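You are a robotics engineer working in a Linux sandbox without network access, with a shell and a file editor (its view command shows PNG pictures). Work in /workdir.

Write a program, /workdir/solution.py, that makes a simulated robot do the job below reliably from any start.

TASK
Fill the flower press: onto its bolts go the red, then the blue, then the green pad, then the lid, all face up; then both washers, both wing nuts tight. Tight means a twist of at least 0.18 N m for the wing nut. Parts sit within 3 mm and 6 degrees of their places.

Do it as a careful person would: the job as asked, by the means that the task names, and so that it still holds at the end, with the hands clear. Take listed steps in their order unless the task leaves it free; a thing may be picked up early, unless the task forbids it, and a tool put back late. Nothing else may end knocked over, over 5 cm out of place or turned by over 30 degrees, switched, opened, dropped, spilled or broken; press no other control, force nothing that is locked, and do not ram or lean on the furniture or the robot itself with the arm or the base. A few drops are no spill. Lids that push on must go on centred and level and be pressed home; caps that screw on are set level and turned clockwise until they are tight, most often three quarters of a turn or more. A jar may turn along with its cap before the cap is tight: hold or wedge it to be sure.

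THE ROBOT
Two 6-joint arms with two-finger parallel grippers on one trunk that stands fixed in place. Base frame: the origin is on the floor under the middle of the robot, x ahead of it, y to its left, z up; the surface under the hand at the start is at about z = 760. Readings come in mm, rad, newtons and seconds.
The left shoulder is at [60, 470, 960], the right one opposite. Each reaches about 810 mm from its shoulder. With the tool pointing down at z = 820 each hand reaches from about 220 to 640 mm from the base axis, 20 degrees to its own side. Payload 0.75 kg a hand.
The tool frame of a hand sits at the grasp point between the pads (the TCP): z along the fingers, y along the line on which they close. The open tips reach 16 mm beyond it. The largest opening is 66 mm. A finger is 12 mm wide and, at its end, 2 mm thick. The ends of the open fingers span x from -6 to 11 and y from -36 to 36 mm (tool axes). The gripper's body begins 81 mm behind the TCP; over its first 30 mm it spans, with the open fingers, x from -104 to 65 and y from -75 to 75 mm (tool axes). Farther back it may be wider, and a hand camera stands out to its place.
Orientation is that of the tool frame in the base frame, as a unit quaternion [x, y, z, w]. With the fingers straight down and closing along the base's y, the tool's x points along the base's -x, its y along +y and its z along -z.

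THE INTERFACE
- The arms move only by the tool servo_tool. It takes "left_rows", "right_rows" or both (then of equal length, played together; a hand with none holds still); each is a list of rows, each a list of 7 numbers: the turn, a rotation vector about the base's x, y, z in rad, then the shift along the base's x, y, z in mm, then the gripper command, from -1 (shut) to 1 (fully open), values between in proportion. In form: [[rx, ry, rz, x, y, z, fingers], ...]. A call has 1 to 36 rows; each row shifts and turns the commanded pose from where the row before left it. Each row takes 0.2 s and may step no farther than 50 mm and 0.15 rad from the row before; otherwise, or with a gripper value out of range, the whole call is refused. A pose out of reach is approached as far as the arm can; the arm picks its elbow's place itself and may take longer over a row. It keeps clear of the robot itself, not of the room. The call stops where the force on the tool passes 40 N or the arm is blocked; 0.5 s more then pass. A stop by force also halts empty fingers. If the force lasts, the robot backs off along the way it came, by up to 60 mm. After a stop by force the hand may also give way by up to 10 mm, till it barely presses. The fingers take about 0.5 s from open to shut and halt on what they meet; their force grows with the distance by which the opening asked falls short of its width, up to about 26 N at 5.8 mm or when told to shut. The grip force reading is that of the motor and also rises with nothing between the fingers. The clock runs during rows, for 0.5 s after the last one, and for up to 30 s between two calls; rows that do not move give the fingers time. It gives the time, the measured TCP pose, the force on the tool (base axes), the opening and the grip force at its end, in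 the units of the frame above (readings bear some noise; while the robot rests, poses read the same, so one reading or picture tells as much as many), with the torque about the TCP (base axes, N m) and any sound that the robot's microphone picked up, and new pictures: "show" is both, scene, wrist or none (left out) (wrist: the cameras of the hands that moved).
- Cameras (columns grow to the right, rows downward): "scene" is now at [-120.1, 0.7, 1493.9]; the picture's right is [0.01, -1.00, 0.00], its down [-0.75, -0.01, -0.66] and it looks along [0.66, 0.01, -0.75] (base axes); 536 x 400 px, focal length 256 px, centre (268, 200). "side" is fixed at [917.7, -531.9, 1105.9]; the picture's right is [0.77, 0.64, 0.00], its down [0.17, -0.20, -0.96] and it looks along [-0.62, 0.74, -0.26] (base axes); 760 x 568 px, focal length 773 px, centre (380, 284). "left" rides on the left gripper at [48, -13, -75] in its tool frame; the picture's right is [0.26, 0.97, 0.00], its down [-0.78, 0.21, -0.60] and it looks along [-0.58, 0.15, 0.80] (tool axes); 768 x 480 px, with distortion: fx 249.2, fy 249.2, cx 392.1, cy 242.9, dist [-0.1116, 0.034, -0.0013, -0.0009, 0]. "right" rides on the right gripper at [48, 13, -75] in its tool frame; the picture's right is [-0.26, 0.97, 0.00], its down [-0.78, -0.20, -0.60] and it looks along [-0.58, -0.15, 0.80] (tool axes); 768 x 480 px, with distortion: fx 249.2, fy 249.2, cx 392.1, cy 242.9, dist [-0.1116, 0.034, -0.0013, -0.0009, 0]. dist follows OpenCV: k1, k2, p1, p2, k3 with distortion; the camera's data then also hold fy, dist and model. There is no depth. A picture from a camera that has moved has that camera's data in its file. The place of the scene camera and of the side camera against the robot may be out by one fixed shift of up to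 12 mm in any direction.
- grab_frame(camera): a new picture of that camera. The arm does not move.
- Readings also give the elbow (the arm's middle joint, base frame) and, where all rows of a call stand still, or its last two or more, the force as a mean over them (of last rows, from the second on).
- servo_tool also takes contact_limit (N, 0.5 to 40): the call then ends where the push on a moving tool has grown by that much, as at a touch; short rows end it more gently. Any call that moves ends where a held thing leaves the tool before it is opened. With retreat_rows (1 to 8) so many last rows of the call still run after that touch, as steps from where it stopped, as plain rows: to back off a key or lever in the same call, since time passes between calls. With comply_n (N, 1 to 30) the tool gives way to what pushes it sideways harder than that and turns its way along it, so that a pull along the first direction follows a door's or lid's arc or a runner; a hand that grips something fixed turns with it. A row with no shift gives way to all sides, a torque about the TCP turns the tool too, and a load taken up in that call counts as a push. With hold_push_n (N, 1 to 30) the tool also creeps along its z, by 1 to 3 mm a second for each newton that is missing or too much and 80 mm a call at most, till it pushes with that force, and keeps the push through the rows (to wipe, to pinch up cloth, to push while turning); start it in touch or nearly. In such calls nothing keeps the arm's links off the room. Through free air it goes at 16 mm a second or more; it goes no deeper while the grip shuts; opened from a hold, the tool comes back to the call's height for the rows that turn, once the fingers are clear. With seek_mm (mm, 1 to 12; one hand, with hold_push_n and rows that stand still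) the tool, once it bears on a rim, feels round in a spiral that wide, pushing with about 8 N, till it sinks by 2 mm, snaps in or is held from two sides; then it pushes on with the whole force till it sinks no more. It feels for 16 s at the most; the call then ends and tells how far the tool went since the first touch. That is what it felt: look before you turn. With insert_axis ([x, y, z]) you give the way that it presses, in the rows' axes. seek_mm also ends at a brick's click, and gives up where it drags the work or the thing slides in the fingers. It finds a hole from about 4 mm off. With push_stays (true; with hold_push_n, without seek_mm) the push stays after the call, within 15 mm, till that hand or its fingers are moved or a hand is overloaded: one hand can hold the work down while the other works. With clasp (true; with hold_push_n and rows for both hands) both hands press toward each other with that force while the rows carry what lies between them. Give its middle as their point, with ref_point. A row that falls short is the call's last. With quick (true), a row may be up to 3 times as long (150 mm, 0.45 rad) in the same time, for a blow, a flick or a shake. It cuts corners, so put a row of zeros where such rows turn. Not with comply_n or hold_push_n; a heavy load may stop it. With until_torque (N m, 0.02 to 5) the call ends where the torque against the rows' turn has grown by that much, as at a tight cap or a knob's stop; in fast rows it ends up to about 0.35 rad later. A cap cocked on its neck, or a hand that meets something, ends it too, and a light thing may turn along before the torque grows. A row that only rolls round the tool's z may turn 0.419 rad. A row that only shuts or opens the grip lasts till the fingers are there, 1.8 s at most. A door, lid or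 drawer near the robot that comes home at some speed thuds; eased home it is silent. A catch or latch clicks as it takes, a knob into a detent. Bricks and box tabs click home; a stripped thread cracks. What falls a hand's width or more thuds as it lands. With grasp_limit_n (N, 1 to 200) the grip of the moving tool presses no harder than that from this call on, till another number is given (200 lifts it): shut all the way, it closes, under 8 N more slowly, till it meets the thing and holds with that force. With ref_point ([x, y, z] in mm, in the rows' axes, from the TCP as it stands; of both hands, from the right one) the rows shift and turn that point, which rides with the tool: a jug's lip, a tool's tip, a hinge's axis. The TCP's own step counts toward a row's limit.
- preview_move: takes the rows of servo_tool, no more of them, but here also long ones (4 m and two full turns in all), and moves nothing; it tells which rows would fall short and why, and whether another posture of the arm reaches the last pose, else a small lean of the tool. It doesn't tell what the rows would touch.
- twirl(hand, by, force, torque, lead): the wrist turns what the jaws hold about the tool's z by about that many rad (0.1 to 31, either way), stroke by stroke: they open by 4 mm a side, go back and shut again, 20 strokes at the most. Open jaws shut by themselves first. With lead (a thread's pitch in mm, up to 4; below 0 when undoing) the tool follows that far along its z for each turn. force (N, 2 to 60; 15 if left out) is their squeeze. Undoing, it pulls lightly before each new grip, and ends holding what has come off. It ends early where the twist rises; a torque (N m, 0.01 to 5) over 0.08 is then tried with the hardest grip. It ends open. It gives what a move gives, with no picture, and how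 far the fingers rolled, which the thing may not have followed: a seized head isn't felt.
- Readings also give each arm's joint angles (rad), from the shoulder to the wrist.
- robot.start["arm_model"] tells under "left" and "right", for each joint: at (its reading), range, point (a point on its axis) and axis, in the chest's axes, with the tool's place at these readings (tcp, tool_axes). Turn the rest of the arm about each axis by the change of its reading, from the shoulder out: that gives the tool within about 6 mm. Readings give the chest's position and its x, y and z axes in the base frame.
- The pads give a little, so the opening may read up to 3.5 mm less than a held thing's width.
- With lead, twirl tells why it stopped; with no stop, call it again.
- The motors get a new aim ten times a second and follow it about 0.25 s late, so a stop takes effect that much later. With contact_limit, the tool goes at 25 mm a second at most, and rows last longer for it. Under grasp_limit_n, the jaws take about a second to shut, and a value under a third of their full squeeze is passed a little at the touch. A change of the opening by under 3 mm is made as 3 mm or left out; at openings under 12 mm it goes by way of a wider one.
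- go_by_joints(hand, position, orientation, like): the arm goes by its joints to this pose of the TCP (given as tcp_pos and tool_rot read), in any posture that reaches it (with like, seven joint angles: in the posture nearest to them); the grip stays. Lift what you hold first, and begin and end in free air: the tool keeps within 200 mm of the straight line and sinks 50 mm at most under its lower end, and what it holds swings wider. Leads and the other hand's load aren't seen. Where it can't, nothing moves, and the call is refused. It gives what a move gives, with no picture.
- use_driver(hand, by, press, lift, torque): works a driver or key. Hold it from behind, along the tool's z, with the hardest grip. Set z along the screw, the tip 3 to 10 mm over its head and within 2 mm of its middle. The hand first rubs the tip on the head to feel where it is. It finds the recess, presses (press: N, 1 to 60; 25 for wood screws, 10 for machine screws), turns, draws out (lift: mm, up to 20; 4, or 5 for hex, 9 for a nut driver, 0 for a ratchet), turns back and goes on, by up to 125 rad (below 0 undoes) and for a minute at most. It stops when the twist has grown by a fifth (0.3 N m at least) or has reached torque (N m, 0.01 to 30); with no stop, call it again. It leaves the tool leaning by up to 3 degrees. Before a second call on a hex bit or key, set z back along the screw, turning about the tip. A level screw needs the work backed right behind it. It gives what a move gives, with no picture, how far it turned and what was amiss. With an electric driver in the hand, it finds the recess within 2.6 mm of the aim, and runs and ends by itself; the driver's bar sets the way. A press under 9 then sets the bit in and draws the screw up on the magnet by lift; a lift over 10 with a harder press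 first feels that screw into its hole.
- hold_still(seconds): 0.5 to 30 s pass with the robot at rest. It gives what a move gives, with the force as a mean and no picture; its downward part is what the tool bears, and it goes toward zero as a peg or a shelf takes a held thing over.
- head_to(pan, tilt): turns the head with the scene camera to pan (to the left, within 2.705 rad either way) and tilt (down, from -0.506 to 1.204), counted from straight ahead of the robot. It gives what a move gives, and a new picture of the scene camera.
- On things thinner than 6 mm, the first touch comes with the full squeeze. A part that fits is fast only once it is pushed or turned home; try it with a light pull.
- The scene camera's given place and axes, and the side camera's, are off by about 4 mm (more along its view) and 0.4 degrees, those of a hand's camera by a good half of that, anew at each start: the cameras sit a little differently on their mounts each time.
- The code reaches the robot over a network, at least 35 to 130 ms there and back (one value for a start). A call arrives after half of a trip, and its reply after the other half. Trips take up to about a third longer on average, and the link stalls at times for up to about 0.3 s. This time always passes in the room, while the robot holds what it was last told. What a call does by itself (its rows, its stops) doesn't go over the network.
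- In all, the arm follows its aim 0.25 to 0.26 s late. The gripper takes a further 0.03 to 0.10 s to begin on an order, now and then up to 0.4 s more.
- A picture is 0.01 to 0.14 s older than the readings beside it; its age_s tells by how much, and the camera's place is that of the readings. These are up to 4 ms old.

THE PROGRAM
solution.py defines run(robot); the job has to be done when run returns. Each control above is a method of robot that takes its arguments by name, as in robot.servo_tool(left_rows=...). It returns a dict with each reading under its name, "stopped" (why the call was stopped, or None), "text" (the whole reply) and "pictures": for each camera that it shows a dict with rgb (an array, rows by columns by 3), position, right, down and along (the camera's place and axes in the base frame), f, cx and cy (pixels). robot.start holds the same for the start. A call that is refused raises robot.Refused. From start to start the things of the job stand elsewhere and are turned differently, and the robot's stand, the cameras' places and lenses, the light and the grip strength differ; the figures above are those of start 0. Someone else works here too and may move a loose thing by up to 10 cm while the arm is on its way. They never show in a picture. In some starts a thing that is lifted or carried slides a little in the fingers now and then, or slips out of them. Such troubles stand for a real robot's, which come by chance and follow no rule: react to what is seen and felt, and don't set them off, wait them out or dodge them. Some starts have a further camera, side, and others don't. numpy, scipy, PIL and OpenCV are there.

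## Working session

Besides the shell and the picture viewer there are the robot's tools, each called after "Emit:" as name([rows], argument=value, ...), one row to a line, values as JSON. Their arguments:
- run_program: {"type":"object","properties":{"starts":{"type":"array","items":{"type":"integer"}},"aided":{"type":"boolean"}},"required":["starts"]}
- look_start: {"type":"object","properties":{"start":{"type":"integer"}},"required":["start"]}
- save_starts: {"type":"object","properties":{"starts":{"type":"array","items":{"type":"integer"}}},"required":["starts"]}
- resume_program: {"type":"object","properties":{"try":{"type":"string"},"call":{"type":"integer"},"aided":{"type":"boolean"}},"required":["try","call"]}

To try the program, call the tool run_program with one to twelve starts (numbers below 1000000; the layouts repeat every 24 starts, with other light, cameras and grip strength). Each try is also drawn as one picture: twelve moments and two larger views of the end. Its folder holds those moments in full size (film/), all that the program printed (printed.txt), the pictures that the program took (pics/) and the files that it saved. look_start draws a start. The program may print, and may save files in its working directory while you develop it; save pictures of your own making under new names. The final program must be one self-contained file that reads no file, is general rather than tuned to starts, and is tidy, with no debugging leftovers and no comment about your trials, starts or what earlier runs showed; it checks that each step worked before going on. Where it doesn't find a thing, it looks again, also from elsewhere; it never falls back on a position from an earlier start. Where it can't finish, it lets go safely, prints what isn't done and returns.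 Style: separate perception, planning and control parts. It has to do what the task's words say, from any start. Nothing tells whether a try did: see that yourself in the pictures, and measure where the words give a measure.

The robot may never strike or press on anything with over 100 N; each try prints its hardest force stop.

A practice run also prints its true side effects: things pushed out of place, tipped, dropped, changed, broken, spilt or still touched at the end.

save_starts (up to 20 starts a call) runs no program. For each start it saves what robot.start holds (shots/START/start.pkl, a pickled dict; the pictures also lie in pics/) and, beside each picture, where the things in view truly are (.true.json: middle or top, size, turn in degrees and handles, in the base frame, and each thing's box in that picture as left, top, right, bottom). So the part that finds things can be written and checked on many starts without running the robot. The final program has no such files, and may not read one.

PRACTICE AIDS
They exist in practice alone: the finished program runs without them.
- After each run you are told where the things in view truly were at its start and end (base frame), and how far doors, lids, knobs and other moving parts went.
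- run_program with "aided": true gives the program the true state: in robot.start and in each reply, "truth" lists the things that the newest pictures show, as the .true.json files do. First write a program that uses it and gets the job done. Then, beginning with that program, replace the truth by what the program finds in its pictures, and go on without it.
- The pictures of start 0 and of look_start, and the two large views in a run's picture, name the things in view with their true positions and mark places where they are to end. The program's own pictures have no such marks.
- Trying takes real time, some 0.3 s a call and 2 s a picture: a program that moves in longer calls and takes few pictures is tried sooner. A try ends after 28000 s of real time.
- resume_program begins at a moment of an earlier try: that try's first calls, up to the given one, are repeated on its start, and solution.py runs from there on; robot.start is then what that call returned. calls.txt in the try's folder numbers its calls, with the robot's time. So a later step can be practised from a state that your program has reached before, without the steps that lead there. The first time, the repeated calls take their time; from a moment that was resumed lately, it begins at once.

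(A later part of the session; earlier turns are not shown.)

```bash
cd /workdir; wc -l src/*.py; cat src/00_head.py src/10_geometry.py src/15_kinematics.py src/20_shapes.py
```

```text
   13 src/00_head.py
  100 src/10_geometry.py
   71 src/15_kinematics.py
  271 src/20_shapes.py
  268 src/30_pictures.py
  121 src/35_filter.py
  159 src/40_scene.py
  161 src/50_control.py
 1164 total
"""Fill the flower press: three pads, the lid, two washers and two tight wing nuts.

Parts of this file: geometry, perception, planning, control and the job's steps.
Lengths are in mm and angles in rad; poses are 4 x 4 matrices in the robot's base frame.
"""
import itertools

import cv2
import numpy as np
from scipy import ndimage
from scipy.spatial import cKDTree
from scipy.spatial.transform import Rotation


# ======================================================================================
# Geometry
# ======================================================================================

DEG = np.pi / 180
X_AXIS, Y_AXIS, UP = np.eye(3)


def unit(v):
    v = np.asarray(v, float)
    return v / np.maximum(np.linalg.norm(v, axis=-1, keepdims=True), 1e-12)


def wrap(angle, period=2 * np.pi):
    return (angle + period / 2) % period - period / 2


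def skew(v):
    return np.array([[0, -v[2], v[1]], [v[2], 0, -v[0]], [-v[1], v[0], 0]], float)


def circle(n):
    angle = (np.arange(n) + 0.5) * 2 * np.pi / n
    return np.stack([np.cos(angle), np.sin(angle), np.zeros(n)], 1)


def turn(rotvec):
    return cv2.Rodrigues(np.asarray(rotvec, float))[0]


def rotvec_of(matrix):
    w = np.array([matrix[2, 1] - matrix[1, 2], matrix[0, 2] - matrix[2, 0], matrix[1, 0] - matrix[0, 1]]) / 2
    sine, cosine = np.linalg.norm(w), (np.trace(matrix) - 1) / 2
    if cosine < -0.9:
        return Rotation.from_matrix(matrix).as_rotvec()
    return w * (np.arctan2(sine, cosine) / sine if sine > 1e-9 else 1.0)


def pose(position=(0, 0, 0), rotation=None):
    T = np.eye(4)
    T[:3, 3] = position
    if rotation is not None:
        T[:3, :3] = rotation
    return T


def level_pose(x, y, z, yaw):
    return pose((x, y, z), turn(UP * yaw))


def invert(T):
    return pose(-T[:3, :3].T @ T[:3, 3], T[:3, :3].T)


def apply(T, points):
    return np.asarray(points, float) @ T[:3, :3].T + T[:3, 3]


def shifted(T, by):
    return pose(T[:3, 3] + by, T[:3, :3])


def yaw_of(T):
    return np.arctan2(T[1, 0], T[0, 0])


def angle_between(a, b):
    return float(np.arccos(np.clip(unit(a) @ unit(b), -1, 1)))


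def nudged(T, step):
    """T shifted by step[:3] and turned about its own origin by step[3:], both in base axes."""
    return pose(T[:3, 3] + step[:3], turn(step[3:]) @ T[:3, :3])


def step_between(A, B):
    """The step that nudges A onto B."""
    return np.concatenate([B[:3, 3] - A[:3, 3], rotvec_of(B[:3, :3] @ A[:3, :3].T)])


def carried_step(lever):
    """Matrix that maps a body's step at one point to its step at a point `lever` away."""
    M = np.eye(6)
    M[:3, 3:] = -skew(lever)
    return M


def spread(slide, lift, tilt, spin):
    """Covariance of a pose step, from standard deviations in mm and rad."""
    return np.diag(np.array([slide, slide, lift, tilt, tilt, spin], float) ** 2)


def tilt_of(T):
    return angle_between(T[:3, 2], UP)


def flat_distance(a, b):
    return np.linalg.norm((np.asarray(a) - b)[..., :2], axis=-1)


JOINTS = [0, 1, 3, 4, 5, 6]         # the entries of a seven-angle reading that move


class Kinematics:
    """One arm. Joint angles are as read; `offsets` and the shift `stand` turn read poses into true ones."""

    def __init__(self, start, side):
        model, chest = start["arm_model"][side], np.array(start["chest position"])
        self.limits = np.array(model["range"])[JOINTS]
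        self.offsets, self.stand = np.zeros(6), np.zeros(3)
        self._set_home(unit(np.array(model["axis"])[JOINTS]), np.array(model["point"])[JOINTS] + chest,
                       pose(model["tcp"] + chest, Rotation.from_matrix(np.array(model["tool_axes"]).T).as_matrix()))
        self._set_home(*self._chain(-np.array(model["at"])[JOINTS]))
        self.shoulder, elbow, wrist = self._points[[1, 2, 4]]
        self._links = elbow - self.shoulder, wrist - elbow
        self._wrist_in_tool = apply(invert(self._home), wrist)

    def _set_home(self, axes, points, tool):
        self._axes, self._points, self._home = axes, points, tool

    def _chain(self, q):
        R, t, axes, points = np.eye(3), np.zeros(3), np.empty((6, 3)), np.empty((6, 3))
        for i in range(6):
            axes[i], points[i] = R @ self._axes[i], R @ self._points[i] + t
            R = R @ turn(self._axes[i] * q[i])
            t = points[i] - R @ self._points[i]
        return axes, points, pose(t, R) @ self._home

    def read_tool(self, q):
        return self._chain(q)[2]

    def tool(self, q):
        return shifted(self._chain(q + self.offsets)[2], self.stand)

    def skeleton(self, q):
        """Shoulder, elbow and wrist, and the tool's pose."""
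        _, points, tool = self._chain(q + self.offsets)
        return points[[1, 2, 4]] + self.stand, shifted(tool, self.stand)

    def jacobian(self, q, point):
        axes, points, _ = self._chain(q + self.offsets)
        return np.vstack([np.cross(axes, point - self.stand - points).T, axes.T])

    def solve(self, tool, margin=0.06):
        """Joint angles for a true tool pose (elbow up, wrist bent down), or None."""
        a = self._axes
        wrist = apply(tool, self._wrist_in_tool) - self.stand - self.shoulder
        ahead = unit(np.cross(a[1], UP))
        upper, fore = (np.linalg.norm(link) for link in self._links)
        upper_rise, fore_rise = (np.arctan2(link[2], link @ ahead) for link in self._links)
        cosine = (wrist @ wrist - upper ** 2 - fore ** 2) / (2 * upper * fore)
        if not -0.95 < cosine < np.cos(0.3):
            return None
        bend = np.arccos(cosine)
        rise = np.arctan2(wrist[2], np.hypot(*wrist[:2])) + np.arctan2(fore * np.sin(bend), upper + fore * cosine)
        q = np.zeros(6)
        q[0] = wrap(np.arctan2(wrist[1], wrist[0]) - np.arctan2(ahead[1], ahead[0])) * np.sign(a[0, 2])
        q[1] = upper_rise - rise
        q[2] = wrap(bend - upper_rise + fore_rise)
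        rest = (turn(a[0] * q[0]) @ turn(a[1] * q[1]) @ turn(a[2] * q[2])).T @ tool[:3, :3] @ self._home[:3, :3].T
        frame = np.array([a[3], a[4], np.cross(a[3], a[4])])
        rest = frame @ rest @ frame.T
        q[3] = np.arctan2(rest[1, 0], -rest[2, 0])
        q[4] = np.arccos(np.clip(rest[0, 0], -1, 1))
        q[5] = np.arctan2(rest[0, 1], rest[0, 2]) * np.sign(a[5] @ a[3])
        q -= self.offsets
        if q[4] < 0.22 or abs(q[3]) > 2.3 or (q < self.limits[:, 0] + margin).any() or (q > self.limits[:, 1] - margin).any():
            return None
        return q


# ======================================================================================
# Perception 1: the shapes of the parts (origin in the middle of the underside, z up)
# ======================================================================================

TABLE_Z = 760.0
BOARD_Z, RACK_Z = 766.0, 773.0      # the drying board's floor and the top of its battens
SLAB_LENGTH, SLAB_WIDTH = 180.0, 50.0
PAD_HEIGHT, LID_HEIGHT, BASE_HEIGHT = 9.0, 12.0, 14.0
PAPER_LENGTH, PAPER_WIDTH = 132.2, 42.1
BOLT_X, BOLT_RADIUS, BOLT_TOP = 74.0, 3.0, 68.6
HOLE_RADIUS = 4.0
WASHER_RADIUS, WASHER_HEIGHT, WASHER_BORE = 10.0, 7.0, 3.35
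HUB_RADIUS, HUB_HEIGHT, HUB_BORE = 6.5, 9.1, 3.35
WING = np.array([(5.0, 1.0), (10.7, 3.1), (17.0, 12.4), (15.2, 17.0), (13.0, 18.0), (8.4, 15.9), (5.0, 8.0)])
WING_TIP = 2
WING_THICKNESS = 3.2

# What an edge is expected to look like from its inner to its outer side.
ANY, DARK_INSIDE, BRIGHT_INSIDE = 0, 1, -1


class Outline:
    """Sample points on the visible edges of a shape."""

    FIELDS = ("point", "tangent", "outward", "polarity", "weight", "part")

    def __init__(self):
        self._pieces = []

    def add(self, point, tangent, outward, polarity, weight, part):
        """The length of a tangent is that of the piece of edge which its point stands for."""
        n = len(point)
        self._pieces.append((point, np.broadcast_to(tangent, (n, 3)), np.broadcast_to(outward, (n, 3)),
                             np.full(n, polarity), np.full(n, float(weight)), np.full(n, part, dtype="U8")))

    def line(self, a, b, spacing, outward, polarity, weight, part):
        n = max(1, round(np.linalg.norm(b - a) / spacing))
        self.add(a + (b - a) * ((np.arange(n) + 0.5) / n)[:, None], (b - a) / n, outward, polarity, weight, part)

    def arc(self, centre, radius, polarity, weight, part, keep=None):
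        n = round(2 * np.pi * radius / 1.4)
        radial = circle(n)
        if keep is not None:
            radial = radial[keep(radial)]
        self.add(centre + radius * radial, radial @ skew(-UP) * 1.4, radial, polarity, weight, part)

    def cylinder_sides(self, eye, foot, radius, low, high, part):
        toward = (eye - foot) * [1, 1, 0]
        distance = np.linalg.norm(toward)
        if distance > 1.5 * radius and high - low > 0.5:
            for side in (-1, 1):
                radial = turn(UP * side * np.arccos(radius / distance)) @ (toward / distance)
                edge = foot + radius * radial
                self.line(edge + UP * low, edge + UP * high, 2.0, radial, ANY, 1.0, part)

    def ring(self, eye, radius, height, bore):
        for z, face_shows in ((0, eye[2] < 0), (height, eye[2] > height)):
            self.arc(UP * z, radius, ANY, 0.3 if face_shows else 1.0, "crease" if face_shows else "rim",
                     lambda radial: radial @ eye > radius)
            if face_shows:
                self.arc(UP * z, radius, ANY, 1.0, "rim", lambda radial: radial @ eye < radius)
                self.arc(UP * z, bore, ANY, 1.0, "hole")
        self.cylinder_sides(eye, UP * 0, radius, 0, height, "side")

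    def prism(self, eye, solid, spacing, weight, part):
        corners, normals = solid.corners, solid.normals[2:]
        end_shows, side_shows = np.split(solid.normals @ eye > solid.offsets, [2])
        for i, normal in enumerate(normals):
            a, b = corners[i], corners[(i + 1) % len(corners)]
            for lift, end_normal, shows in zip((0, solid.depth), solid.normals, end_shows):
                if shows and side_shows[i]:
                    self.line(a + lift, b + lift, spacing, normal, ANY, 0.4 * weight, "crease")
                elif shows or side_shows[i]:
                    self.line(a + lift, b + lift, spacing, normal if shows else end_normal, ANY,
                              weight if shows else 0.6 * weight, part)
            if side_shows[i] != side_shows[i - 1]:
                self.line(a, a + solid.depth, spacing, unit(normal + normals[i - 1]), ANY, 0.6 * weight, part)

    def done(self):
        for name, column in zip(self.FIELDS, zip(*self._pieces)):
            setattr(self, name, np.concatenate(column))
        return self

    def select(self, keep):
        for name in self.FIELDS:
            setattr(self, name, getattr(self, name)[keep])
        return self


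class Prism:
    """A convex polygon drawn out along `depth`."""

    def __init__(self, corners, depth):
        self.corners, self.depth = corners, depth
        sides = unit(np.cross(np.roll(corners, -1, 0) - corners, depth))
        sides *= np.sign(sides[0] @ (corners[0] - corners.mean(0)))
        self.normals = np.vstack([-unit(depth), unit(depth), sides])
        self.offsets = (self.normals * np.vstack([corners[0], corners[0] + depth, corners])).sum(1)

    @classmethod
    def board(cls, length, width, low, high):
        return cls(np.array([[1, 1, 2], [-1, 1, 2], [-1, -1, 2], [1, -1, 2]]) * [length, width, low] / 2, UP * (high - low))

    def hides(self, eye, points):
        """For each point: does the sight line from the eye pass through this solid before it gets there?"""
        slope = (points - eye) @ self.normals.T
        slope[np.abs(slope) < 1e-9] = 1e-9
        at = (self.offsets - 0.05 - self.normals @ eye) / slope
        return np.where(slope < 0, at, 0).max(1) < np.where(slope > 0, at, 1).min(1)

    def gap(self, points):
        """At most the distance of each point from this solid; negative inside."""
        return (points @ self.normals.T - self.offsets).max(1)


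class Cylinder:
    def __init__(self, foot, radius, height):
        self.foot, self.radius, self.height = foot, radius, height

    def hides(self, eye, points):
        ray, eye = points - eye, eye - self.foot
        ray[np.abs(ray) < 1e-9] = 1e-9
        a, b, c = (ray[:, :2] ** 2).sum(1), ray[:, :2] @ eye[:2], eye[:2] @ eye[:2] - (self.radius - 0.05) ** 2
        root = np.sqrt(np.maximum(b * b - a * c, 0))
        low, high = np.sort([(0.05 - eye[2]) / ray[:, 2], (self.height - 0.05 - eye[2]) / ray[:, 2]], 0)
        return np.maximum((-b - root) / a, np.maximum(low, 0)) < np.minimum((-b + root) / a, np.minimum(high, 1))

    def gap(self, points):
        x, y, z = (points - self.foot).T
        return np.maximum(np.hypot(x, y) - self.radius, np.maximum(-z, z - self.height))


class Shape:
    """`solids` fill it, `middle` is where to look, and `face` holds points of its top that show its `colour`."""

    solids, middle, face, colour = (), None, None, None
    size = SLAB_LENGTH

    def hides(self, eye, points):
        return np.any([solid.hides(eye, points) for solid in self.solids], 0)

    def gap(self, points):
        return np.min([solid.gap(points) for solid in self.solids], 0)

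    def rests(self):
        """The ways in which it can lie on a level surface, with its middle over the origin."""
        return [level_pose(0, 0, 0, yaw) for yaw in np.arange(0, np.pi, 2.5 * DEG)]

    def freedom(self, T):
        """Covariance of a pose that was matched as resting at T."""
        return spread(3, 0.15, 0.002, 0.1)


class Slab(Shape):
    """A pad, with a paper window in a coloured frame, or the wooden lid."""

    def __init__(self, colour):
        self.colour, self.paper = colour, colour != "wood"
        self.height = PAD_HEIGHT if self.paper else LID_HEIGHT
        self.solids = [Prism.board(SLAB_LENGTH, SLAB_WIDTH, 0, self.height)]
        self.middle = UP * self.height
        along = (-84, -78, -72, 72, 78, 84) if self.paper else np.linspace(-84, 84, 15)
        self.face = np.array([(x, y, self.height) for x in along for y in (-19, -11, 11, 19)])

    def outline(self, eye):
        out = Outline()
        out.prism(eye, self.solids[0], 4.0, 1.0, "side")
        for x in (-BOLT_X, BOLT_X):
            out.arc(self.middle + X_AXIS * x, HOLE_RADIUS, ANY, 1.0, "hole")
        if self.paper:
            window = Prism.board(PAPER_LENGTH, PAPER_WIDTH, self.height, self.height + 1)
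            for a, b, normal in zip(window.corners, np.roll(window.corners, -1, 0), window.normals[2:]):
                out.line(a, b, 4.0, normal, BRIGHT_INSIDE, 1.0, "paper")
        return out.done()


class Press(Shape):
    """The base with its two bolts; `height` is that of the stack so far, whose layers sit loosely."""

    def __init__(self, height=BASE_HEIGHT, top=Slab("wood")):
        self.height, self.colour = height, top.colour
        self.solids = [Prism.board(SLAB_LENGTH, SLAB_WIDTH, 0, height)]
        self.solids += [Cylinder(X_AXIS * x, BOLT_RADIUS, BOLT_TOP) for x in (-BOLT_X, BOLT_X)]
        self.middle = UP * height
        self.face = top.face + UP * (height - top.height)

    def outline(self, eye):
        out = Outline()
        out.prism(eye, self.solids[0], 4.0, 1.0, "side")
        for bolt in self.solids[1:]:
            out.cylinder_sides(eye, bolt.foot, BOLT_RADIUS, self.height + 1, BOLT_TOP - 1, "bolt")
            out.arc(bolt.foot + UP * (BOLT_TOP - 0.3), BOLT_RADIUS - 0.3, ANY, 1.0, "tip",
                    lambda radial, foot=bolt.foot: radial @ (eye - foot) < 0)
        return out.done()


class Washer(Shape):
    colour, size, height = "brass", 2 * WASHER_RADIUS, WASHER_HEIGHT
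    solids = [Cylinder(UP * 0, WASHER_RADIUS, WASHER_HEIGHT)]
    middle = UP * WASHER_HEIGHT
    face = middle + circle(12) * (WASHER_RADIUS + WASHER_BORE) / 2

    def outline(self, eye):
        out = Outline()
        out.ring(eye, WASHER_RADIUS, WASHER_HEIGHT, WASHER_BORE)
        return out.done()

    def rests(self):
        return [np.eye(4)]


class Nut(Shape):
    """The wings spread along x."""

    colour, size, height = "steel", 2 * WING[WING_TIP, 0], HUB_HEIGHT
    middle = UP * 8.0
    face = np.array([(x * side, 0, z) for side in (-1, 1) for x, z in ((2, 4), (8, 6), (11, 10), (13, 14))], float)

    def __init__(self):
        self.solids = [Cylinder(UP * 0, HUB_RADIUS, HUB_HEIGHT)]
        self.solids += [Prism(np.insert(WING * [side, 1], 1, -WING_THICKNESS / 2, 1), Y_AXIS * WING_THICKNESS)
                        for side in (-1, 1)]

    def outline(self, eye):
        out = Outline()
        out.ring(eye, HUB_RADIUS, HUB_HEIGHT, HUB_BORE)
        for wing in self.solids[1:]:
            out.prism(eye, wing, 1.5, 1.0, "wing")
        out.done()
        return out.select(~self.hides(eye, out.point))

    def rests(self):
        standing = [level_pose(0, 0, 0, yaw) for yaw in np.arange(0, 180, 7.5) * DEG]
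        return standing + [level_pose(0, 0, HUB_RADIUS, yaw) @ pose(rotation=turn(X_AXIS * np.pi / 2) @ turn(UP * roll))
                           @ pose(-self.middle) for yaw in np.arange(0, 360, 10) * DEG for roll in (-0.26, 0, 0.26)]

    def freedom(self, T):
        if T[2, 2] > 0.7:
            return spread(3, 0.15, 0.005, 0.1)
        roll = np.append(np.zeros(3), 0.15 * T[:3, 2])
        return spread(3, 0.3, 0.02, 0.1) + np.outer(roll, roll)


FULL_OPENING = 66.0
FINGERTIP = np.array([3.0, 0.0, 15.8])      # between the tips, in the tool's frame
# Cuts through a finger: place along the tool's z, half width, inner and outer side beyond the opening.
FINGER_CUTS = np.array([(FINGERTIP[2], 4.7, 0.1, 3), (-45, 23.3, 4.8, 21), (-55, 30, 5.5, 29), (-81, 26, 7, 40)])


def finger_corners(cuts, opening, side):
    return np.array([(FINGERTIP[0] + sx * half, side * (opening / 2 + y), z)
                     for z, half, inner, outer in cuts for sx in (-1, 1) for y in (inner, outer)])


class OpenFingers(Shape):
    """The edges of the fingers' ends that their own camera sees, in the tool's frame."""

    size = FULL_OPENING
    EDGES = np.array([[(8.89, 2.88, 13.48), (13.07, 11.08, -6.52), (1, 1, 0.5)],
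                      [(7.6, -0.18, 14.98), (-0.2, -0.18, 14.98), (0, 0, 1)],
                      [(-1.71, -0.03, 13.48), (-15.91, 3.85, -26.52), (-1, -1, 0)]])

    def outline(self, eye):
        out = Outline()
        for side in (-1, 1):
            for a, b, outward in self.EDGES * [1, side, 1]:
                gap = Y_AXIS * side * FULL_OPENING / 2
                out.line(a + gap, b + gap, 1.5, outward, DARK_INSIDE, 1.0, "finger")
        return out.done()
```

```bash
cd /workdir; cat src/30_pictures.py src/35_filter.py
```

```text
# ======================================================================================
# Perception 2: pictures
# ======================================================================================

class HandCamera:
    """The lens of a hand's camera, its place on the tool, and what the fingers hide from it."""

    def __init__(self, start, side):
        picture = start["pictures"][side]
        self.rows, self.columns = picture["rgb"].shape[:2]
        self.focal = np.array([picture["f"], picture["fy"]])
        self.centre = np.array([picture["cx"], picture["cy"]]) - 0.5
        self.distortion = picture["dist"][:4]
        axes = Rotation.from_matrix(np.array([picture["right"], picture["down"], picture["along"]]).T)
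        tool = pose(start[side + "_tcp_pos"], Rotation.from_quat(start[side + "_tool_rot"]).as_matrix())
        self.mount = invert(tool) @ pose(picture["position"], axes.as_matrix())

    def project(self, points):
        x, y = (points[:, :2] / np.maximum(points[:, 2:], 1.0)).T
        k1, k2, p1, p2 = self.distortion
        r = x * x + y * y
        gain = 1 + k1 * r + k2 * r * r
        bent = np.stack([x * gain + 2 * p1 * x * y + p2 * (r + 2 * x * x),
                         y * gain + p1 * (r + 2 * y * y) + 2 * p2 * x * y], 1)
        return np.clip(bent * self.focal + self.centre, -5000, 5000)

    def clear_pixels(self, opening):
        """Mask of the pixels that look past the fingers."""
        mask = np.zeros((self.rows, self.columns), np.uint8)
        mask[3:-3, 3:-3] = 1
        if opening is None:
            return mask.astype(bool)
        swollen = FINGER_CUTS + np.outer([1, 2, 3, 3], [0, 1, -1, 1]) + [0.7, 0, 0, 0]
        cuts = np.concatenate([np.linspace(a, b, 6) for a, b in zip(swollen, swollen[1:])])
        for side, i in itertools.product((-1, 1), range(len(cuts) - 1)):
            corners = apply(invert(self.mount), finger_corners(cuts[i:i + 2], opening, side))
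            points = np.concatenate([corners * share + corner * (1 - share) for corner in corners for share in (0.25, 0.5)])
            points = points[np.hypot(points[:, 0], points[:, 1]) < 3 * points[:, 2]]
            if len(points) > 2:
                cv2.fillConvexPoly(mask, cv2.convexHull(self.project(points).round().astype(np.int32)), 0)
        return mask.astype(bool)

    def sees(self, points, clear):
        column, row = self.project(points).round().astype(int).T
        return (points[:, 2] > 25) & clear[np.clip(row, 0, self.rows - 1), np.clip(column, 0, self.columns - 1)]


def sample(image, pixels, interpolation=cv2.INTER_LINEAR):
    grid = np.asarray(pixels, np.float32)
    values = cv2.remap(image, grid if grid.ndim == 3 else grid[:, None], None, interpolation,
                       borderMode=cv2.BORDER_REPLICATE)
    return values if grid.ndim == 3 else values[:, 0]


def ramp(value, zero, one):
    return np.clip((value - zero) / (one - zero), 0, 1)


# Hue and its spread in degrees, least saturation, least brightness.
COLOURS = {"red": (2, 7, 0.45, 0.5), "blue": (222, 12, 0.45, 0.5), "green": (139, 18, 0.2, 0.45),
           "wood": (31, 5, 0.3, 0.6), "brass": (47, 9, 0.56, 0.3)}


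def likeness(colour, rgb):
    """How well (0 to 1) pixels match a colour; the table's white is (1, 1, 1)."""
    hue, saturation, value = cv2.cvtColor(rgb.reshape(1, -1, 3).astype(np.float32), cv2.COLOR_RGB2HSV)[0].T
    if colour == "steel":
        match = ramp(saturation, 0.32, 0.2)
    else:
        middle, spread, least_saturation, least_value = COLOURS[colour]
        match = (ramp(np.abs(wrap(hue - middle, 360)), spread + 4, spread)
                 * ramp(saturation, least_saturation - 0.08, least_saturation) * ramp(value, least_value - 0.1, least_value))
    return match.reshape(rgb.shape[:-1])


def crowded(edges):
    """Which points have another edge so close beside them that the picture can't tell the two apart."""
    i, j = cKDTree(edges.pixel).query_pairs(6.0, output_type="ndarray").T
    beside = (np.abs(((edges.pixel[i] - edges.pixel[j]) * edges.across[i]).sum(1)) < 2.5) \
        & (np.abs((edges.along[i] * edges.along[j]).sum(1)) > 0.93) \
        & (np.linalg.norm(np.cross(edges.point[i] - edges.point[j], unit(edges.tangent[i])), axis=1) > 2)
    return np.isin(np.arange(len(edges.pixel)), [i[beside], j[beside]])


class View:
    """One picture of a hand's camera. `pose` is the best guess of where the camera was."""

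    def __init__(self, rgb, camera, side, q, opening):
        self.camera, self.side, self.q, self.pose = camera, side, q, None
        self.clear = camera.clear_pixels(opening)
        self.rgb = cv2.GaussianBlur(rgb.astype(np.float32), (0, 0), 0.6)
        self.tones = cv2.cvtColor(self.rgb, cv2.COLOR_RGB2YCrCb) * np.float32([1, 1.4, 1.4])
        shown = self.rgb[self.clear][::7]
        pale = shown[np.argsort(shown.min(1))[-len(shown) // 4:]]
        self.white = np.median(pale, 0)
        self.grain = max(float(np.median(np.linalg.norm(np.diff(self.tones, axis=1), axis=2)[self.clear[:, 1:]])), 1.0)

    @property
    def eye(self):
        return self.pose[:3, 3]

    def pixels(self, points):
        return self.camera.project(apply(invert(self.pose), points))

    def sees(self, points, blockers=()):
        seen = self.camera.sees(apply(invert(self.pose), points), self.clear)
        for shape, T in blockers:
            back = invert(T)
            seen &= ~shape.hides(apply(back, self.eye), apply(back, points))
        return seen

    def colour_share(self, shape, T, blockers=()):
        points = apply(T, shape.face)
        points = points[self.sees(points, blockers)]
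        if len(points) < 3:
            return 0.0
        return float(likeness(shape.colour, sample(self.rgb, self.pixels(points)) / self.white).mean())

    def expected_edges(self, shape, T, blockers=()):
        """The shape's outline at pose T, with its pixels and how they move across the edge as T is nudged."""
        edges = shape.outline(apply(invert(T), self.eye))
        edges.select(self.sees(apply(T, edges.point), blockers))
        points = apply(T, edges.point)
        edges.pixel = self.pixels(points)
        slope = np.stack([self.pixels(points + 0.01 * axis) - edges.pixel for axis in np.eye(3)], 2) / 0.01
        along, out = (np.einsum("nij,nj->ni", slope, v @ T[:3, :3].T) for v in (edges.tangent, edges.outward))
        edges.along = unit(along)
        across = edges.along[:, ::-1] * [1, -1]
        edges.across = across * np.where((across * out).sum(1) < 0, -1, 1)[:, None]
        edges.weight = edges.weight * np.minimum(np.linalg.norm(along, axis=1) / 3, 1)
        edges.weight *= np.where(crowded(edges), np.where(np.isin(edges.part, ("crease", "hole")), 0.0, 0.5), 1.0)
        shift = np.einsum("nij,ni->nj", slope, edges.across)
        edges.jacobian = np.hstack([shift, np.cross(points - T[:3, 3], shift)])
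        return edges

    def nearest_edges(self, edges, reach):
        """For each expected edge point: how many pixels outward the picture has an edge, and how clear it is (0 to 1)."""
        steps = np.arange(-reach - 1.5, reach + 1.51, 0.25)
        middle = edges.pixel[:, None] + steps[None, :, None] * edges.across[:, None]
        lanes = [sample(self.tones, middle + side * edges.along[:, None], cv2.INTER_CUBIC) for side in (-0.7, 0, 0.7)]
        profile = sum(lanes) / 3
        rise = (profile[:, 4:] - profile[:, :-4])[:, 4:-4]
        strength = np.linalg.norm(rise, axis=2) * (edges.polarity[:, None] * rise[..., 0] >= 0)
        sideways = np.linalg.norm(lanes[2] - lanes[0], axis=2)[:, 6:-6] / 1.4
        clearness = strength ** 2 / (strength ** 2 + 4 * sideways ** 2 + (1.5 * self.grain) ** 2)
        peak = (strength[:, 1:-1] > strength[:, :-2]) & (strength[:, 1:-1] >= strength[:, 2:])
        merit = peak * (clearness * np.sqrt(strength) * np.exp(-0.5 * (steps[6:-6] / (0.6 * reach)) ** 2))[:, 1:-1]
        i, j = np.arange(len(merit)), merit.argmax(1) + 1
        before, at, after = strength[i, j - 1], strength[i, j], strength[i, j + 1]
        offset = steps[j + 6] + 0.25 * np.clip((before - after) / (2 * np.minimum(before - 2 * at + after, -1e-6)), -0.5, 0.5)
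        inner, outer = profile[i, j, 0], profile[i, j + 12, 0]
        glare = 0.45 * (inner - outer) / (inner + outer + 1)        # the bright side of an edge spreads
        return offset - glare, clearness[i, j] * (merit.max(1) > 0)

    def plan(self, low, cells, cell, z):
        """The picture as a map of the level plane at height z (rows along x), and which cells it shows."""
        x, y = np.meshgrid(low[0] + cell * np.arange(cells[0]), low[1] + cell * np.arange(cells[1]), indexing="ij")
        points = np.stack([x.ravel(), y.ravel(), np.full(x.size, z)], 1)
        return sample(self.rgb, self.pixels(points).reshape(*x.shape, 2)), self.sees(points).reshape(x.shape)


class Sighting:
    """A shape fitted to the edges in one view; beforehand its pose is `guess`, with the given covariance."""

    PIXEL_NOISE, SWELL_NOISE = 0.35, 0.15

    def __init__(self, view, shape, start, guess, covariance, blockers=()):
        self.pose, self.support, self.amount = start, 0.0, 0.0
        prior = np.linalg.inv(covariance)
        for reach in (4, 3, 2, 1.5, 1.5):
            edges = view.expected_edges(shape, self.pose, blockers)
            if len(edges.point) < 8:
                self.support = self.amount = 0.0
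                return
            offset, clearness = view.nearest_edges(edges, reach)
            weight = edges.weight * clearness / (1 + (offset / (0.35 * reach)) ** 2)
            self._edges, self._offset, self._weight = edges, offset, weight
            self._agreement = clearness * np.exp(-0.5 * (offset / 0.7) ** 2)
            self.in_camera = invert(view.pose) @ self.pose
            rows, values = self.equations()
            self.pose = nudged(self.pose, np.linalg.solve(rows.T @ rows + prior,
                                                          rows.T @ values + prior @ step_between(self.pose, guess)))
        self.amount = float(self._edges.weight.sum())
        self.support = self.support_of()

    def _chosen(self, parts):
        return np.isin(self._edges.part, parts) if parts else 1.0

    def support_of(self, *parts):
        """The share of the expected edges, or of some parts of them, that the picture bears out."""
        weight = self._edges.weight * self._chosen(parts)
        return float(weight @ self._agreement / (weight.sum() + 0.5))

    def equations(self, *parts):
        """Six equations of unit noise for the step from the fitted pose to the true one."""
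        weight = self._weight * self._chosen(parts) / self.PIXEL_NOISE ** 2
        table = np.column_stack([np.ones(len(weight)), self._edges.jacobian, self._offset]) * np.sqrt(weight)[:, None]
        reduced = np.linalg.qr(np.vstack([table, np.eye(1, 8) / self.SWELL_NOISE]), mode="r")
        return reduced[1:7, 1:7], reduced[1:7, 7]

    def neighbours(self, covariance):
        """Poses whose outlines lie a few pixels off this one, in the directions that the covariance allows."""
        root = np.linalg.cholesky(covariance)
        _, effects, directions = np.linalg.svd(self._edges.jacobian @ root / np.sqrt(len(self._offset)), False)
        return [nudged(self.pose, root @ direction * sign * min(2.5 / effect, 2))
                for effect, direction in zip(effects, directions) if effect > 0.5 for sign in (-1, 1)]


def best_sighting(view, shape, guesses, covariance, blockers=()):
    """Fits from each guess, then hops from the best fit to its neighbours for as long as that helps."""
    best, guess = max(((Sighting(view, shape, T, T, covariance, blockers), T) for T in guesses),
                      key=lambda pair: pair[0].support)
    for _ in range(3):
        if not 0.15 < best.support < 0.85:
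            break
        hop = max([best] + [Sighting(view, shape, T, guess, covariance, blockers) for T in best.neighbours(covariance)],
                  key=lambda sighting: sighting.support)
        gain, best = hop.support - best.support, hop
        if gain < 0.02:
            break
    return best


def direction_field(tones, floor):
    """Per pixel the doubled direction of the colour gradient, of length about 1 on an edge and 0 off it."""
    gx, gy = (cv2.Sobel(tones, cv2.CV_32F, *order, scale=1 / 8) for order in ((0, 1), (1, 0)))
    xx, xy, yy = (gx * gx).sum(2), (gx * gy).sum(2), (gy * gy).sum(2)
    energy = xx + yy
    return np.stack([xx - yy, 2 * xy], 2) / (0.5 * (energy + cv2.dilate(energy, np.ones((3, 3)))) + floor ** 2)[..., None]


def match_poses(view, shape, guesses, radius, count):
    """Slides each guess over its level plane by up to `radius`; returns the poses that match the view best."""
    centre = np.mean([apply(T, shape.middle) for T in guesses], 0)
    cell = max(np.linalg.norm(centre - view.eye) / view.camera.focal[0] * 0.9, shape.size / 90)
    half, slide = int(0.7 * shape.size / cell) + 3, int(radius / cell) + 1
    rgb, shown = view.plan(centre[:2] - (half + slide) * cell, [2 * (half + slide) + 1] * 2, cell, centre[2])
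    field = direction_field(cv2.cvtColor(rgb, cv2.COLOR_RGB2YCrCb), 1.5 * view.grain)
    image = (np.dstack([field, likeness(shape.colour, rgb / view.white) - 0.6]) * shown[..., None]).astype(np.float32)

    def on_plane(points):
        ray = points - view.eye
        return ((view.eye + ray * (centre[2] - view.eye[2]) / ray[:, 2:])[:, :2] - centre[:2]) / cell + half

    found = []
    for T in guesses:
        edges = shape.outline(apply(invert(T), view.eye))
        at = on_plane(apply(T, edges.point))
        dx, dy = (on_plane(apply(T, edges.point + edges.tangent)) - at).T
        length = np.hypot(dx, dy) + 1e-9
        weight = edges.weight / length / (edges.weight @ length)
        template = np.zeros((2 * half + 1, 2 * half + 1, 3), np.float32)
        for places, values in ((at, np.stack([(dy * dy - dx * dx) * weight, -2 * dx * dy * weight, 0 * dx], 1)),
                               (on_plane(apply(T, shape.face)), [0, 0, 0.6 / len(shape.face)])):
            np.add.at(template, tuple(np.clip(places.round().astype(int), 0, 2 * half).T), values)
        score = cv2.matchTemplate(image, template, cv2.TM_CCORR)
        for _ in range(2):
            row, column = np.unravel_index(score.argmax(), score.shape)
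            found.append((score[row, column], shifted(T, np.array([row - slide, column - slide, 0]) * cell)))
            cv2.circle(score, (int(column), int(row)), half // 3, -9, -1)
    best = []
    for score, T in sorted(found, key=lambda entry: -entry[0]):
        if score > 0.1 and len(best) < count and all(
                np.abs(apply(T, shape.face) - apply(other, shape.face)).max() > 3 + 0.04 * shape.size for other in best):
            best.append(T)
    return best


# ======================================================================================
# Perception 3: one Kalman filter for the arms' errors and the places of the parts
# ======================================================================================

SIDES = ("left", "right")


class Part:
    """A thing of the job and where it is believed to be."""

    def __init__(self, name, shape):
        self.name, self.shape, self.pose, self.slot = name, shape, None, None

    @property
    def middle(self):
        return apply(self.pose, self.shape.middle)


class Estimator:
    """The state holds the small error of the newest view, then for each arm its joint offsets,
    the shift of its stand and its camera's mount, and then the pose of each part."""

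    VIEW_ERROR = spread(0.25, 0.25, 0.0012, 0.0012)
    ARM_ERROR = np.array([0.009] * 3 + [0.04] * 3 + [6, 6, 3] + [2.5] * 3 + [0.005] * 3)

    def __init__(self, kinematics, cameras):
        self.kinematics, self.cameras, self.parts = kinematics, cameras, []
        self.cov = np.zeros((36, 36))
        self.view, self.view_error = None, np.zeros(6)
        self.doubt_arms()

    def doubt_arms(self):
        self._restart(slice(6, 36), np.diag(np.tile(self.ARM_ERROR, 2) ** 2))

    def _restart(self, slot, covariance):
        self.cov[slot], self.cov[:, slot] = 0, 0
        self.cov[slot, slot] = covariance

    def begin(self, view):
        self.view, self.view_error = view, np.zeros(6)
        self._restart(slice(0, 6), self.VIEW_ERROR)
        self._place_view()

    def _place_view(self):
        view = self.view
        view.pose = nudged(self.kinematics[view.side].tool(view.q) @ view.camera.mount, self.view_error)

    def put(self, part, T, covariance):
        """Forget what was known of the part's place and start from this one."""
        if part.slot is None:
            part.slot = slice(len(self.cov), len(self.cov) + 6)
            self.cov = np.pad(self.cov, (0, 6))
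            self.parts.append(part)
        part.pose = T
        self._restart(part.slot, covariance)

    def loosen(self, part, covariance):
        self.cov[part.slot, part.slot] += covariance

    def _apparent_step(self, point, part=None):
        """How a pose at this point seems to move in the newest view as the state changes."""
        view = self.view
        kinematics, first = self.kinematics[view.side], 6 + 15 * SIDES.index(view.side)
        J = np.eye(6, len(self.cov))
        J[:, first:first + 15] = np.hstack([kinematics.jacobian(view.q, view.eye), np.eye(6, 3),
                                            np.kron(np.eye(2), kinematics.tool(view.q)[:3, :3])])
        J = -carried_step(point - view.eye) @ J
        if part is not None:
            J[:, part.slot] = np.eye(6)
        return J

    def doubt(self, point, part=None):
        """Covariance, as the newest view has it, of the part's pose or of a known pose at this point."""
        J = self._apparent_step(point, part)
        return J @ self.cov @ J.T

    def _innovation(self, part, sighting, only):
        rows, values = sighting.equations(*only)
        H = rows @ self._apparent_step(part.pose[:3, 3], part)
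        residual = values + rows @ step_between(part.pose, self.view.pose @ sighting.in_camera)
        tilt = 0.15 / part.shape.size
        return H, residual, H @ self.cov @ H.T + np.eye(6) + rows @ spread(0.08, 0.08, 2 * tilt, tilt) @ rows.T

    def surprise(self, part, sighting, only=()):
        _, residual, S = self._innovation(part, sighting, only)
        return residual @ np.linalg.solve(S, residual)

    def absorb(self, part, sighting, only=()):
        self._update(*self._innovation(part, sighting, only))

    def absorb_fingers(self, side, rgb):
        """Measure a camera's mount against the fully open fingers in its picture."""
        camera, first = self.cameras[side], 15 + 15 * SIDES.index(side)
        view = View(rgb, camera, side, None, None)
        view.pose = camera.mount
        J = -carried_step(-view.eye) @ np.eye(6, len(self.cov), first)
        starts = [pose((x, y, 0)) for x in (-3, 0, 3) for y in (-3, 0, 3)]
        sighting = best_sighting(view, OpenFingers(), starts, spread(3, 3, 0.006, 0.006))
        if sighting.support > 0.7:
            rows, values = sighting.equations()
            H = rows @ J
            self._update(H, values + rows @ step_between(np.eye(4), view.pose @ sighting.in_camera),
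                         H @ self.cov @ H.T + np.eye(6) + rows @ spread(0.15, 0.3, 0.002, 0.002) @ rows.T)

    def _update(self, H, residual, S):
        gain = np.linalg.solve(S, H @ self.cov).T
        self.cov -= gain @ S @ gain.T
        self.cov = (self.cov + self.cov.T) / 2
        step = gain @ residual
        self.view_error += step[:6]
        for side, change in zip(SIDES, step[6:36].reshape(2, 15)):
            self.kinematics[side].offsets += change[:6]
            self.kinematics[side].stand += change[6:9]
            self.cameras[side].mount = nudged(self.cameras[side].mount, change[9:])
        for known in self.parts:
            if known.pose is not None:
                known.pose = nudged(known.pose, step[known.slot])
        if self.view:
            self._place_view()
```

```bash
cd /workdir; cat src/40_scene.py src/50_control.py
```

```text
# ======================================================================================
# Perception 4: finding the parts and keeping track of them
# ======================================================================================

AREA_LOW, AREA_CELLS, AREA_CELL = np.array([190.0, -480.0]), (200, 320), 3.0
AREA = np.dstack([*np.meshgrid(*(low + AREA_CELL * np.arange(n) for low, n in zip(AREA_LOW, AREA_CELLS)), indexing="ij"),
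                  np.full(AREA_CELLS, TABLE_Z)])
LEAST_SUPPORT = {Slab: 0.62, Press: 0.55, Washer: 0.6, Nut: 0.33}


def rest_prior(T):
    """A slab's pose and its covariance; set level where it lies on the table or on the rack."""
    for z in (TABLE_Z, RACK_Z):
        if abs(T[2, 3] - z) < 2 and abs(T[2, 0]) < 1 * DEG and abs(T[2, 1]) < 2 * DEG:
            return level_pose(*T[:2, 3], z, yaw_of(T)), spread(3, 0.15, 0.002, 0.1)
    return T, spread(5, 8, 0.1, 0.1)


class Scene:
    def __init__(self, kinematics, cameras):
        self.estimator = Estimator(kinematics, cameras)
        self.press = Part("press", Press())
        self.slabs = [Part(colour + " pad", Slab(colour)) for colour in ("red", "blue", "green")] + [Part("lid", Slab("wood"))]
        self.small = []                     # loose washers and nuts
        self.load = None                    # shape and pose of what a hand holds in the newest view
        self.bare_votes = np.zeros(AREA_CELLS)

    @property
    def parts(self):
        return [part for part in (self.press, *self.slabs, *self.small) if part.pose is not None]

    def blockers(self, but=None):
        return [(part.shape, part.pose) for part in self.parts if part is not but] + ([self.load] if self.load else [])

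    # ---- The table

    def _area_plan(self, view, z, but=None):
        """Colours of the work area at height z, and which cells the view shows well and clear of known parts."""
        rgb, shown = view.plan(AREA_LOW, AREA_CELLS, AREA_CELL, z)
        shown &= flat_distance(AREA, view.eye) < 1.3 * (view.eye[2] - z)
        shown[shown] = view.sees(AREA[shown] + UP * (z - TABLE_Z), self.blockers(but))
        return rgb / view.white, shown

    def note_table(self, view):
        rgb, shown = self._area_plan(view, TABLE_Z)
        bare = (rgb.min(2) > 0.55) & (rgb.min(2) > 0.8 * rgb.max(2))
        self.bare_votes += shown * np.where(bare, 1.0, -1.5)

    def bare_table(self):
        """Mask of the white table top, as far as it was seen around the press."""
        regions, _ = ndimage.label(ndimage.binary_opening(self.bare_votes > 0, iterations=2))
        near = regions[flat_distance(AREA, self.press.middle) < 160]
        return regions == np.bincount(near[near > 0], minlength=2)[1:].argmax() + 1

    def surface_under(self, point):
        """Height of the surface at a point, and whether that is the plain table."""
        if self.press.pose is not None:
            x, y, _ = np.abs(apply(invert(self.press.pose), point))
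            if x < SLAB_LENGTH / 2 and y < SLAB_WIDTH / 2:
                return TABLE_Z + self.press.shape.height, False
        votes = self.bare_votes[np.abs(flat_distance(AREA, point) - 24) < 4]
        return (BOARD_Z, False) if (votes < 0).mean() > 0.5 else (TABLE_Z, True)

    # ---- Finding

    def _convincing(self, view, shape, sighting, blockers):
        return (sighting.support > LEAST_SUPPORT[type(shape)] and sighting.amount > 0.35 * shape.size
                and view.colour_share(shape, sighting.pose, blockers) > 0.5)

    def find_slab(self, view, part):
        """The best sighting of a pad, the lid or the press anywhere in the view, or None."""
        shape, blockers, is_press = part.shape, self.blockers(part), part is self.press
        rgb, shown = self._area_plan(view, TABLE_Z + shape.height + 5, part)
        cells = AREA[ndimage.binary_opening(shown & (likeness(shape.colour, rgb) > 0.5), iterations=2)]
        if len(cells) < 40:
            return None
        low, high, found = cells.min(0), cells.max(0), []
        for z in (TABLE_Z,) if is_press else (TABLE_Z + 1, RACK_Z - 1):
            centre = np.append((low + high)[:2] / 2, z)
            guesses = match_poses(view, shape, [shifted(T, centre) for T in shape.rests()], max(high - low) / 2 + 60, 3)
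            for T in guesses:
                if view.colour_share(shape, T, blockers) > 0.4:
                    doubt = self.estimator.doubt(T[:3, 3]) + (shape.freedom(T) if is_press else spread(4, 6, 0.08, 0.1))
                    found.append(best_sighting(view, shape, [T], doubt, blockers))
        found = [s for s in found if self._convincing(view, shape, s, blockers)
                 and view.sees(apply(s.pose, shape.face), blockers).mean() > 0.7 and s.support_of("hole", "bolt") > 0.5]
        return max(found, key=lambda s: s.support, default=None)

    def blobs(self, view, shape):
        """Places in the view that might hold a loose washer or nut, the most striking first."""
        rgb, shown = self._area_plan(view, TABLE_Z + 7)
        if shape.colour == "steel":
            coarse = np.clip(rgb * 180, 0, 255).astype(np.uint8)
            around = cv2.medianBlur(coarse, 17).astype(float)
            mass = likeness("steel", rgb) * ramp(np.abs(coarse - around).max(2) / (around.max(2) + 10), 0.08, 0.25)
        else:
            mass = likeness(shape.colour, rgb)
        mass = ndimage.gaussian_filter(mass * ndimage.binary_erosion(shown), 0.2 * shape.size / AREA_CELL)
        peaks = (mass == ndimage.maximum_filter(mass, int(shape.size / AREA_CELL))) & (mass > 0.25)
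        return AREA[peaks][np.argsort(-mass[peaks])] + UP * 7

    def small_sightings(self, view, shape, point, radius, but=None):
        """Sightings of a washer or nut near a point, each with its prior pose and covariance; the best first."""
        z, plain = self.surface_under(point)
        rests = [shifted(T, np.append(point[:2], z)) for T in shape.rests()]
        blockers, found = self.blockers(but), []
        for T in match_poses(view, shape, rests, radius, 5):
            freedom = shape.freedom(T) + (0 if plain else spread(0, 3, 0.15, 0))
            sighting = best_sighting(view, shape, [T], freedom + self.estimator.doubt(point), blockers)
            if self._convincing(view, shape, sighting, blockers):
                found.append((sighting, T, freedom))
        return sorted(found, key=lambda entry: -entry[0].support)

    # ---- Tracking

    def follow(self, view, part):
        """A sighting of the part about where it is believed to be, or None."""
        shape, blockers = part.shape, self.blockers(part)
        if view.expected_edges(shape, part.pose, blockers).weight.sum() < 0.35 * shape.size:
            return None
        doubt = self.estimator.doubt(part.pose[:3, 3], part) + spread(1, 0.5, 0.005, 0.01)
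        guesses, sideways = [part.pose], np.sqrt(doubt[0, 0] + doubt[1, 1])
        if sideways > 2.5:
            turns = np.arange(-4, 5) * 5 / shape.size
            guesses += match_poses(view, shape, [nudged(part.pose, np.eye(6)[5] * a) for a in turns], 4 * sideways, 2)
        sighting = best_sighting(view, shape, guesses, doubt, blockers)
        return sighting if self._convincing(view, shape, sighting, blockers) else None

    def study(self, view):
        """Learn the arm's errors from the big parts in a view, and add those that are new."""
        self.estimator.begin(view)
        big = [*self.slabs[:3], self.press, self.slabs[3]]
        known = [part for part in big if part.pose is not None and np.linalg.norm(part.middle - view.eye) < 330]
        for part in sorted(known, key=lambda part: -view.expected_edges(part.shape, part.pose).weight.sum()):
            sighting = self.follow(view, part)
            if sighting and sighting.amount > 90 and self.estimator.surprise(part, sighting) < 60:
                self.estimator.absorb(part, sighting)
        for part in big:
            sighting = part.pose is None and self.find_slab(view, part)
            if sighting:
                T = sighting.pose
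                if part is self.press:
                    self.estimator.put(part, level_pose(*T[:2, 3], TABLE_Z, yaw_of(T)), spread(50, 0.3, 0.003, 0.3))
                else:
                    self.estimator.put(part, T, spread(50, 30, 0.3, 0.3))
                self.estimator.absorb(part, sighting)

    def restudy(self, views):
        """Go over the views afresh, now that the arms' errors are about known."""
        self.estimator.doubt_arms()
        for side in SIDES:
            self.estimator.absorb_fingers(side, np.mean([view.rgb for view in views if view.side == side], 0))
        for part in self.parts:
            T, covariance = rest_prior(part.pose)
            self.estimator.put(part, T, covariance + spread(20, 0, 0, 0))
        for view in views:
            self.study(view)


# ======================================================================================
# Control
# ======================================================================================

MAX_ROWS = 36


class JointLag:
    """Learns how far each soft joint stays off its command: sag under gravity, and friction."""

    def __init__(self):
        # Per joint: constant part, part per gravity lever, half width of the friction band.
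        self.terms = np.array([[0, 0, 3], [-7, 6.7, 6], [5, 0, 5], [0, 6, 3], [1, 5, 3.5], [0, 0, 3]]) * 1e-3
        spread = np.array([[2, 0, 1], [6, 2, 1.5], [6, 2, 2], [2, 3, 1], [2, 3, 1], [2, 0, 1]]) * 1e-3
        self.cov = np.array([np.diag(s ** 2) for s in spread])

    @staticmethod
    def _features(lever, direction):
        loaded = 1 + np.array([0, 0.5, 0, 0, 0, 0]) * np.abs(lever)
        return np.stack([np.ones(6), lever, -direction * loaded], 1)

    def predict(self, lever, direction):
        return (self._features(lever, direction) * self.terms).sum(1)

    def learn(self, lever, direction, lag, travel):
        self.cov[:, 0, 0] += (0.0004 + min(0.01 * travel, 0.003)) ** 2
        for j, f in enumerate(self._features(lever, direction)):
            if direction[j]:
                gain = self.cov[j] @ f / (f @ self.cov[j] @ f + 0.002 ** 2)
                self.terms[j] += gain * np.clip(lag[j] - f @ self.terms[j], -0.015, 0.015)
                self.cov[j] -= np.outer(gain, f @ self.cov[j])
        self.terms[:, 2] = np.maximum(self.terms[:, 2], 0.001)


class Arm:
    """Moves one arm along joint paths, making up for sag and friction."""

    JUMP = np.array([1.0, 2.2, 2.2, 1.5, 1.5, 1.5]) * 1e-3      # scatter of a joint once it is moved at all

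    def __init__(self, robot, side, on_reply):
        self.robot, self.side, self.on_reply = robot, side, on_reply
        self.kin = Kinematics(robot.start, side)
        self.lag = JointLag()
        self.fingers = FULL_OPENING
        self.read(robot.start)
        self.aim = self.q.copy()
        self.aim_known = False
        self.stopped = None

    def read(self, reply):
        """Merge the coarse joint readings with the finer reading of the tool."""
        q = np.array(reply[self.side + "_joint angles"])[JOINTS]
        read = pose(reply[self.side + "_tcp_pos"], Rotation.from_quat(reply[self.side + "_tool_rot"]).as_matrix())
        weight = 1 / np.array([0.17, 0.17, 0.17, 0.0008, 0.0008, 0.0008])
        J = self.kin.jacobian(q, self.kin.tool(q)[:3, 3]) * weight[:, None]
        error = step_between(self.kin.read_tool(q), read) * weight
        self.q = q + np.linalg.solve(J.T @ J + np.eye(6) / 0.0006 ** 2, J.T @ error)
        self.opening = reply[self.side + "_opening"]
        self.force = np.array(reply[self.side + "_force"])
        self.torque = np.array(reply[self.side + "_wrist_torque"])

    @property
    def tool(self):
        return self.kin.tool(self.q)

    def _lever(self, q):
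        return -self.kin.jacobian(q, apply(self.kin.tool(q), (0, 0, -110)))[2] / 100

    def command_for(self, q, direction=np.zeros(6)):
        return q - self.lag.predict(self._lever(q), direction)

    def reset_aim(self, q=None):
        """Give the arm an absolute aim, so that later steps start from a known command."""
        aim = self.command_for(self.q if q is None else q)
        T = self.kin.read_tool(aim)
        self.on_reply(self.robot.go_by_joints(
            hand=self.side, position=T[:3, 3].tolist(), like=np.insert(aim, 2, 0).tolist(),
            orientation=Rotation.from_matrix(T[:3, :3]).as_quat().tolist()))
        self.aim, self.aim_known = aim, True

    def send(self, aims, fingers=None, **options):
        """Command one row per aim. Returns False if the robot stopped the call."""
        fingers = np.broadcast_to(self.fingers if fingers is None else fingers, len(aims))
        poses = [self.kin.read_tool(q) for q in [self.aim, *aims]]
        rows = [np.roll(step_between(a, b), 3).tolist() + [float(np.clip(2 * f / FULL_OPENING - 1, -1, 1))]
                for a, b, f in zip(poses, poses[1:], fingers)]
        for first in range(0, len(rows), MAX_ROWS):
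            chunk = rows[first:first + MAX_ROWS]
            reply = self.robot.servo_tool(**{self.side + "_rows": chunk}, **options)
            self.on_reply(reply)
            self.fingers, self.stopped = fingers[first + len(chunk) - 1], reply["stopped"]
            if self.stopped:
                self.aim, self.aim_known = self.command_for(self.q), False
                return False
        self.aim = aims[-1]
        return True

    def follow(self, path, learn=True, rest=True):
        """Go through one joint vector per row, then centre the command in the friction band."""
        direction, mark, aims = np.zeros(6), self.q.copy(), []
        for q in path:
            moved = np.abs(q - mark) > 0.0004
            direction, mark = np.where(moved, np.sign(q - mark), direction), np.where(moved, q, mark)
            aims.append(self.command_for(q, direction))
        travel = np.abs(path[-1] - self.q).max()
        if not self.send(aims + ([aims[-1], aims[-1], self.command_for(path[-1])] if rest else [])):
            return False
        if learn:
            self.lag.learn(self._lever(self.q), direction, self.q - aims[-1], travel)
        return True

    def glide(self, waypoints, speed=150.0, **options):
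        """Ease through joint waypoints at up to `speed` mm a second."""
        qs = np.array([self.q, *waypoints])
        tools = [self.kin.tool(q) for q in qs]
        steps = np.array([step_between(a, b) for a, b in zip(tools, tools[1:])])
        lengths = np.maximum.reduce([np.linalg.norm(steps[:, :3], axis=1), 260 * np.linalg.norm(steps[:, 3:], axis=1),
                                     np.abs(np.diff(qs, axis=0) * [500, 400, 300, 230, 230, 230]).max(1)])
        along = np.concatenate([[0], np.cumsum(lengths + 1e-6)])
        share = [1.0]
        while max(share) * along[-1] > 0.2 * speed:
            n = len(share) + 1
            share = np.minimum(np.minimum(np.arange(1, n + 1), np.arange(n, 0, -1)), 4) ** 1.5
            share = share / share.sum()
        path = np.stack([np.interp(np.cumsum(share) * along[-1], along, qs[:, j]) for j in range(6)], 1)
        return self.follow(list(path), **options)

    def correction(self, target, point, tolerance):
        """Joints that bring `point` of the tool nearest to its target, leaving alone those that gain too little."""
        at = self.tool @ pose(point)
        error = step_between(at, target @ pose(point)) / tolerance
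        J = self.kin.jacobian(self.q, at[:3, 3]) / np.asarray(tolerance)[:, None]
        scatter = (J ** 2).sum(0) * self.JUMP ** 2
        best, least = np.zeros(6), error @ error
        for used in itertools.product((0.0, 1.0), repeat=6):
            A = J * used
            change = np.linalg.solve(A.T @ A + np.eye(6) / 0.3 ** 2, A.T @ error)
            cost = np.sum((A @ change - error) ** 2) + scatter @ used
            if cost < least:
                best, least = change, cost
        return self.q + best

    def miss(self, target, point=(0, 0, 0)):
        return step_between(self.tool @ pose(point), target @ pose(point))

    def settle(self, target, point=(0, 0, 0), tolerance=(0.7, 0.7, 1.0, 0.015, 0.015, 0.015), tries=6):
        """Correct until `point` of the tool is within tolerance of where the target pose puts it."""
        for _ in range(tries):
            if (np.abs(self.miss(target, point)) < tolerance).all():
                return True
            q = self.correction(target, point, tolerance)
            if np.array_equal(q, self.q) or not self.glide([q], speed=40):
                break
        return bool((np.abs(self.miss(target, point)) < tolerance).all())

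    def set_fingers(self, opening, rows=4, **options):
        """Open or shut evenly over the rows."""
        begin = min(self.fingers, self.opening) if opening < self.opening else max(self.fingers, self.opening - 6)
        return self.send([self.aim] * (rows + 1), np.append(np.linspace(begin, opening, rows + 1)[1:], opening), **options)
```

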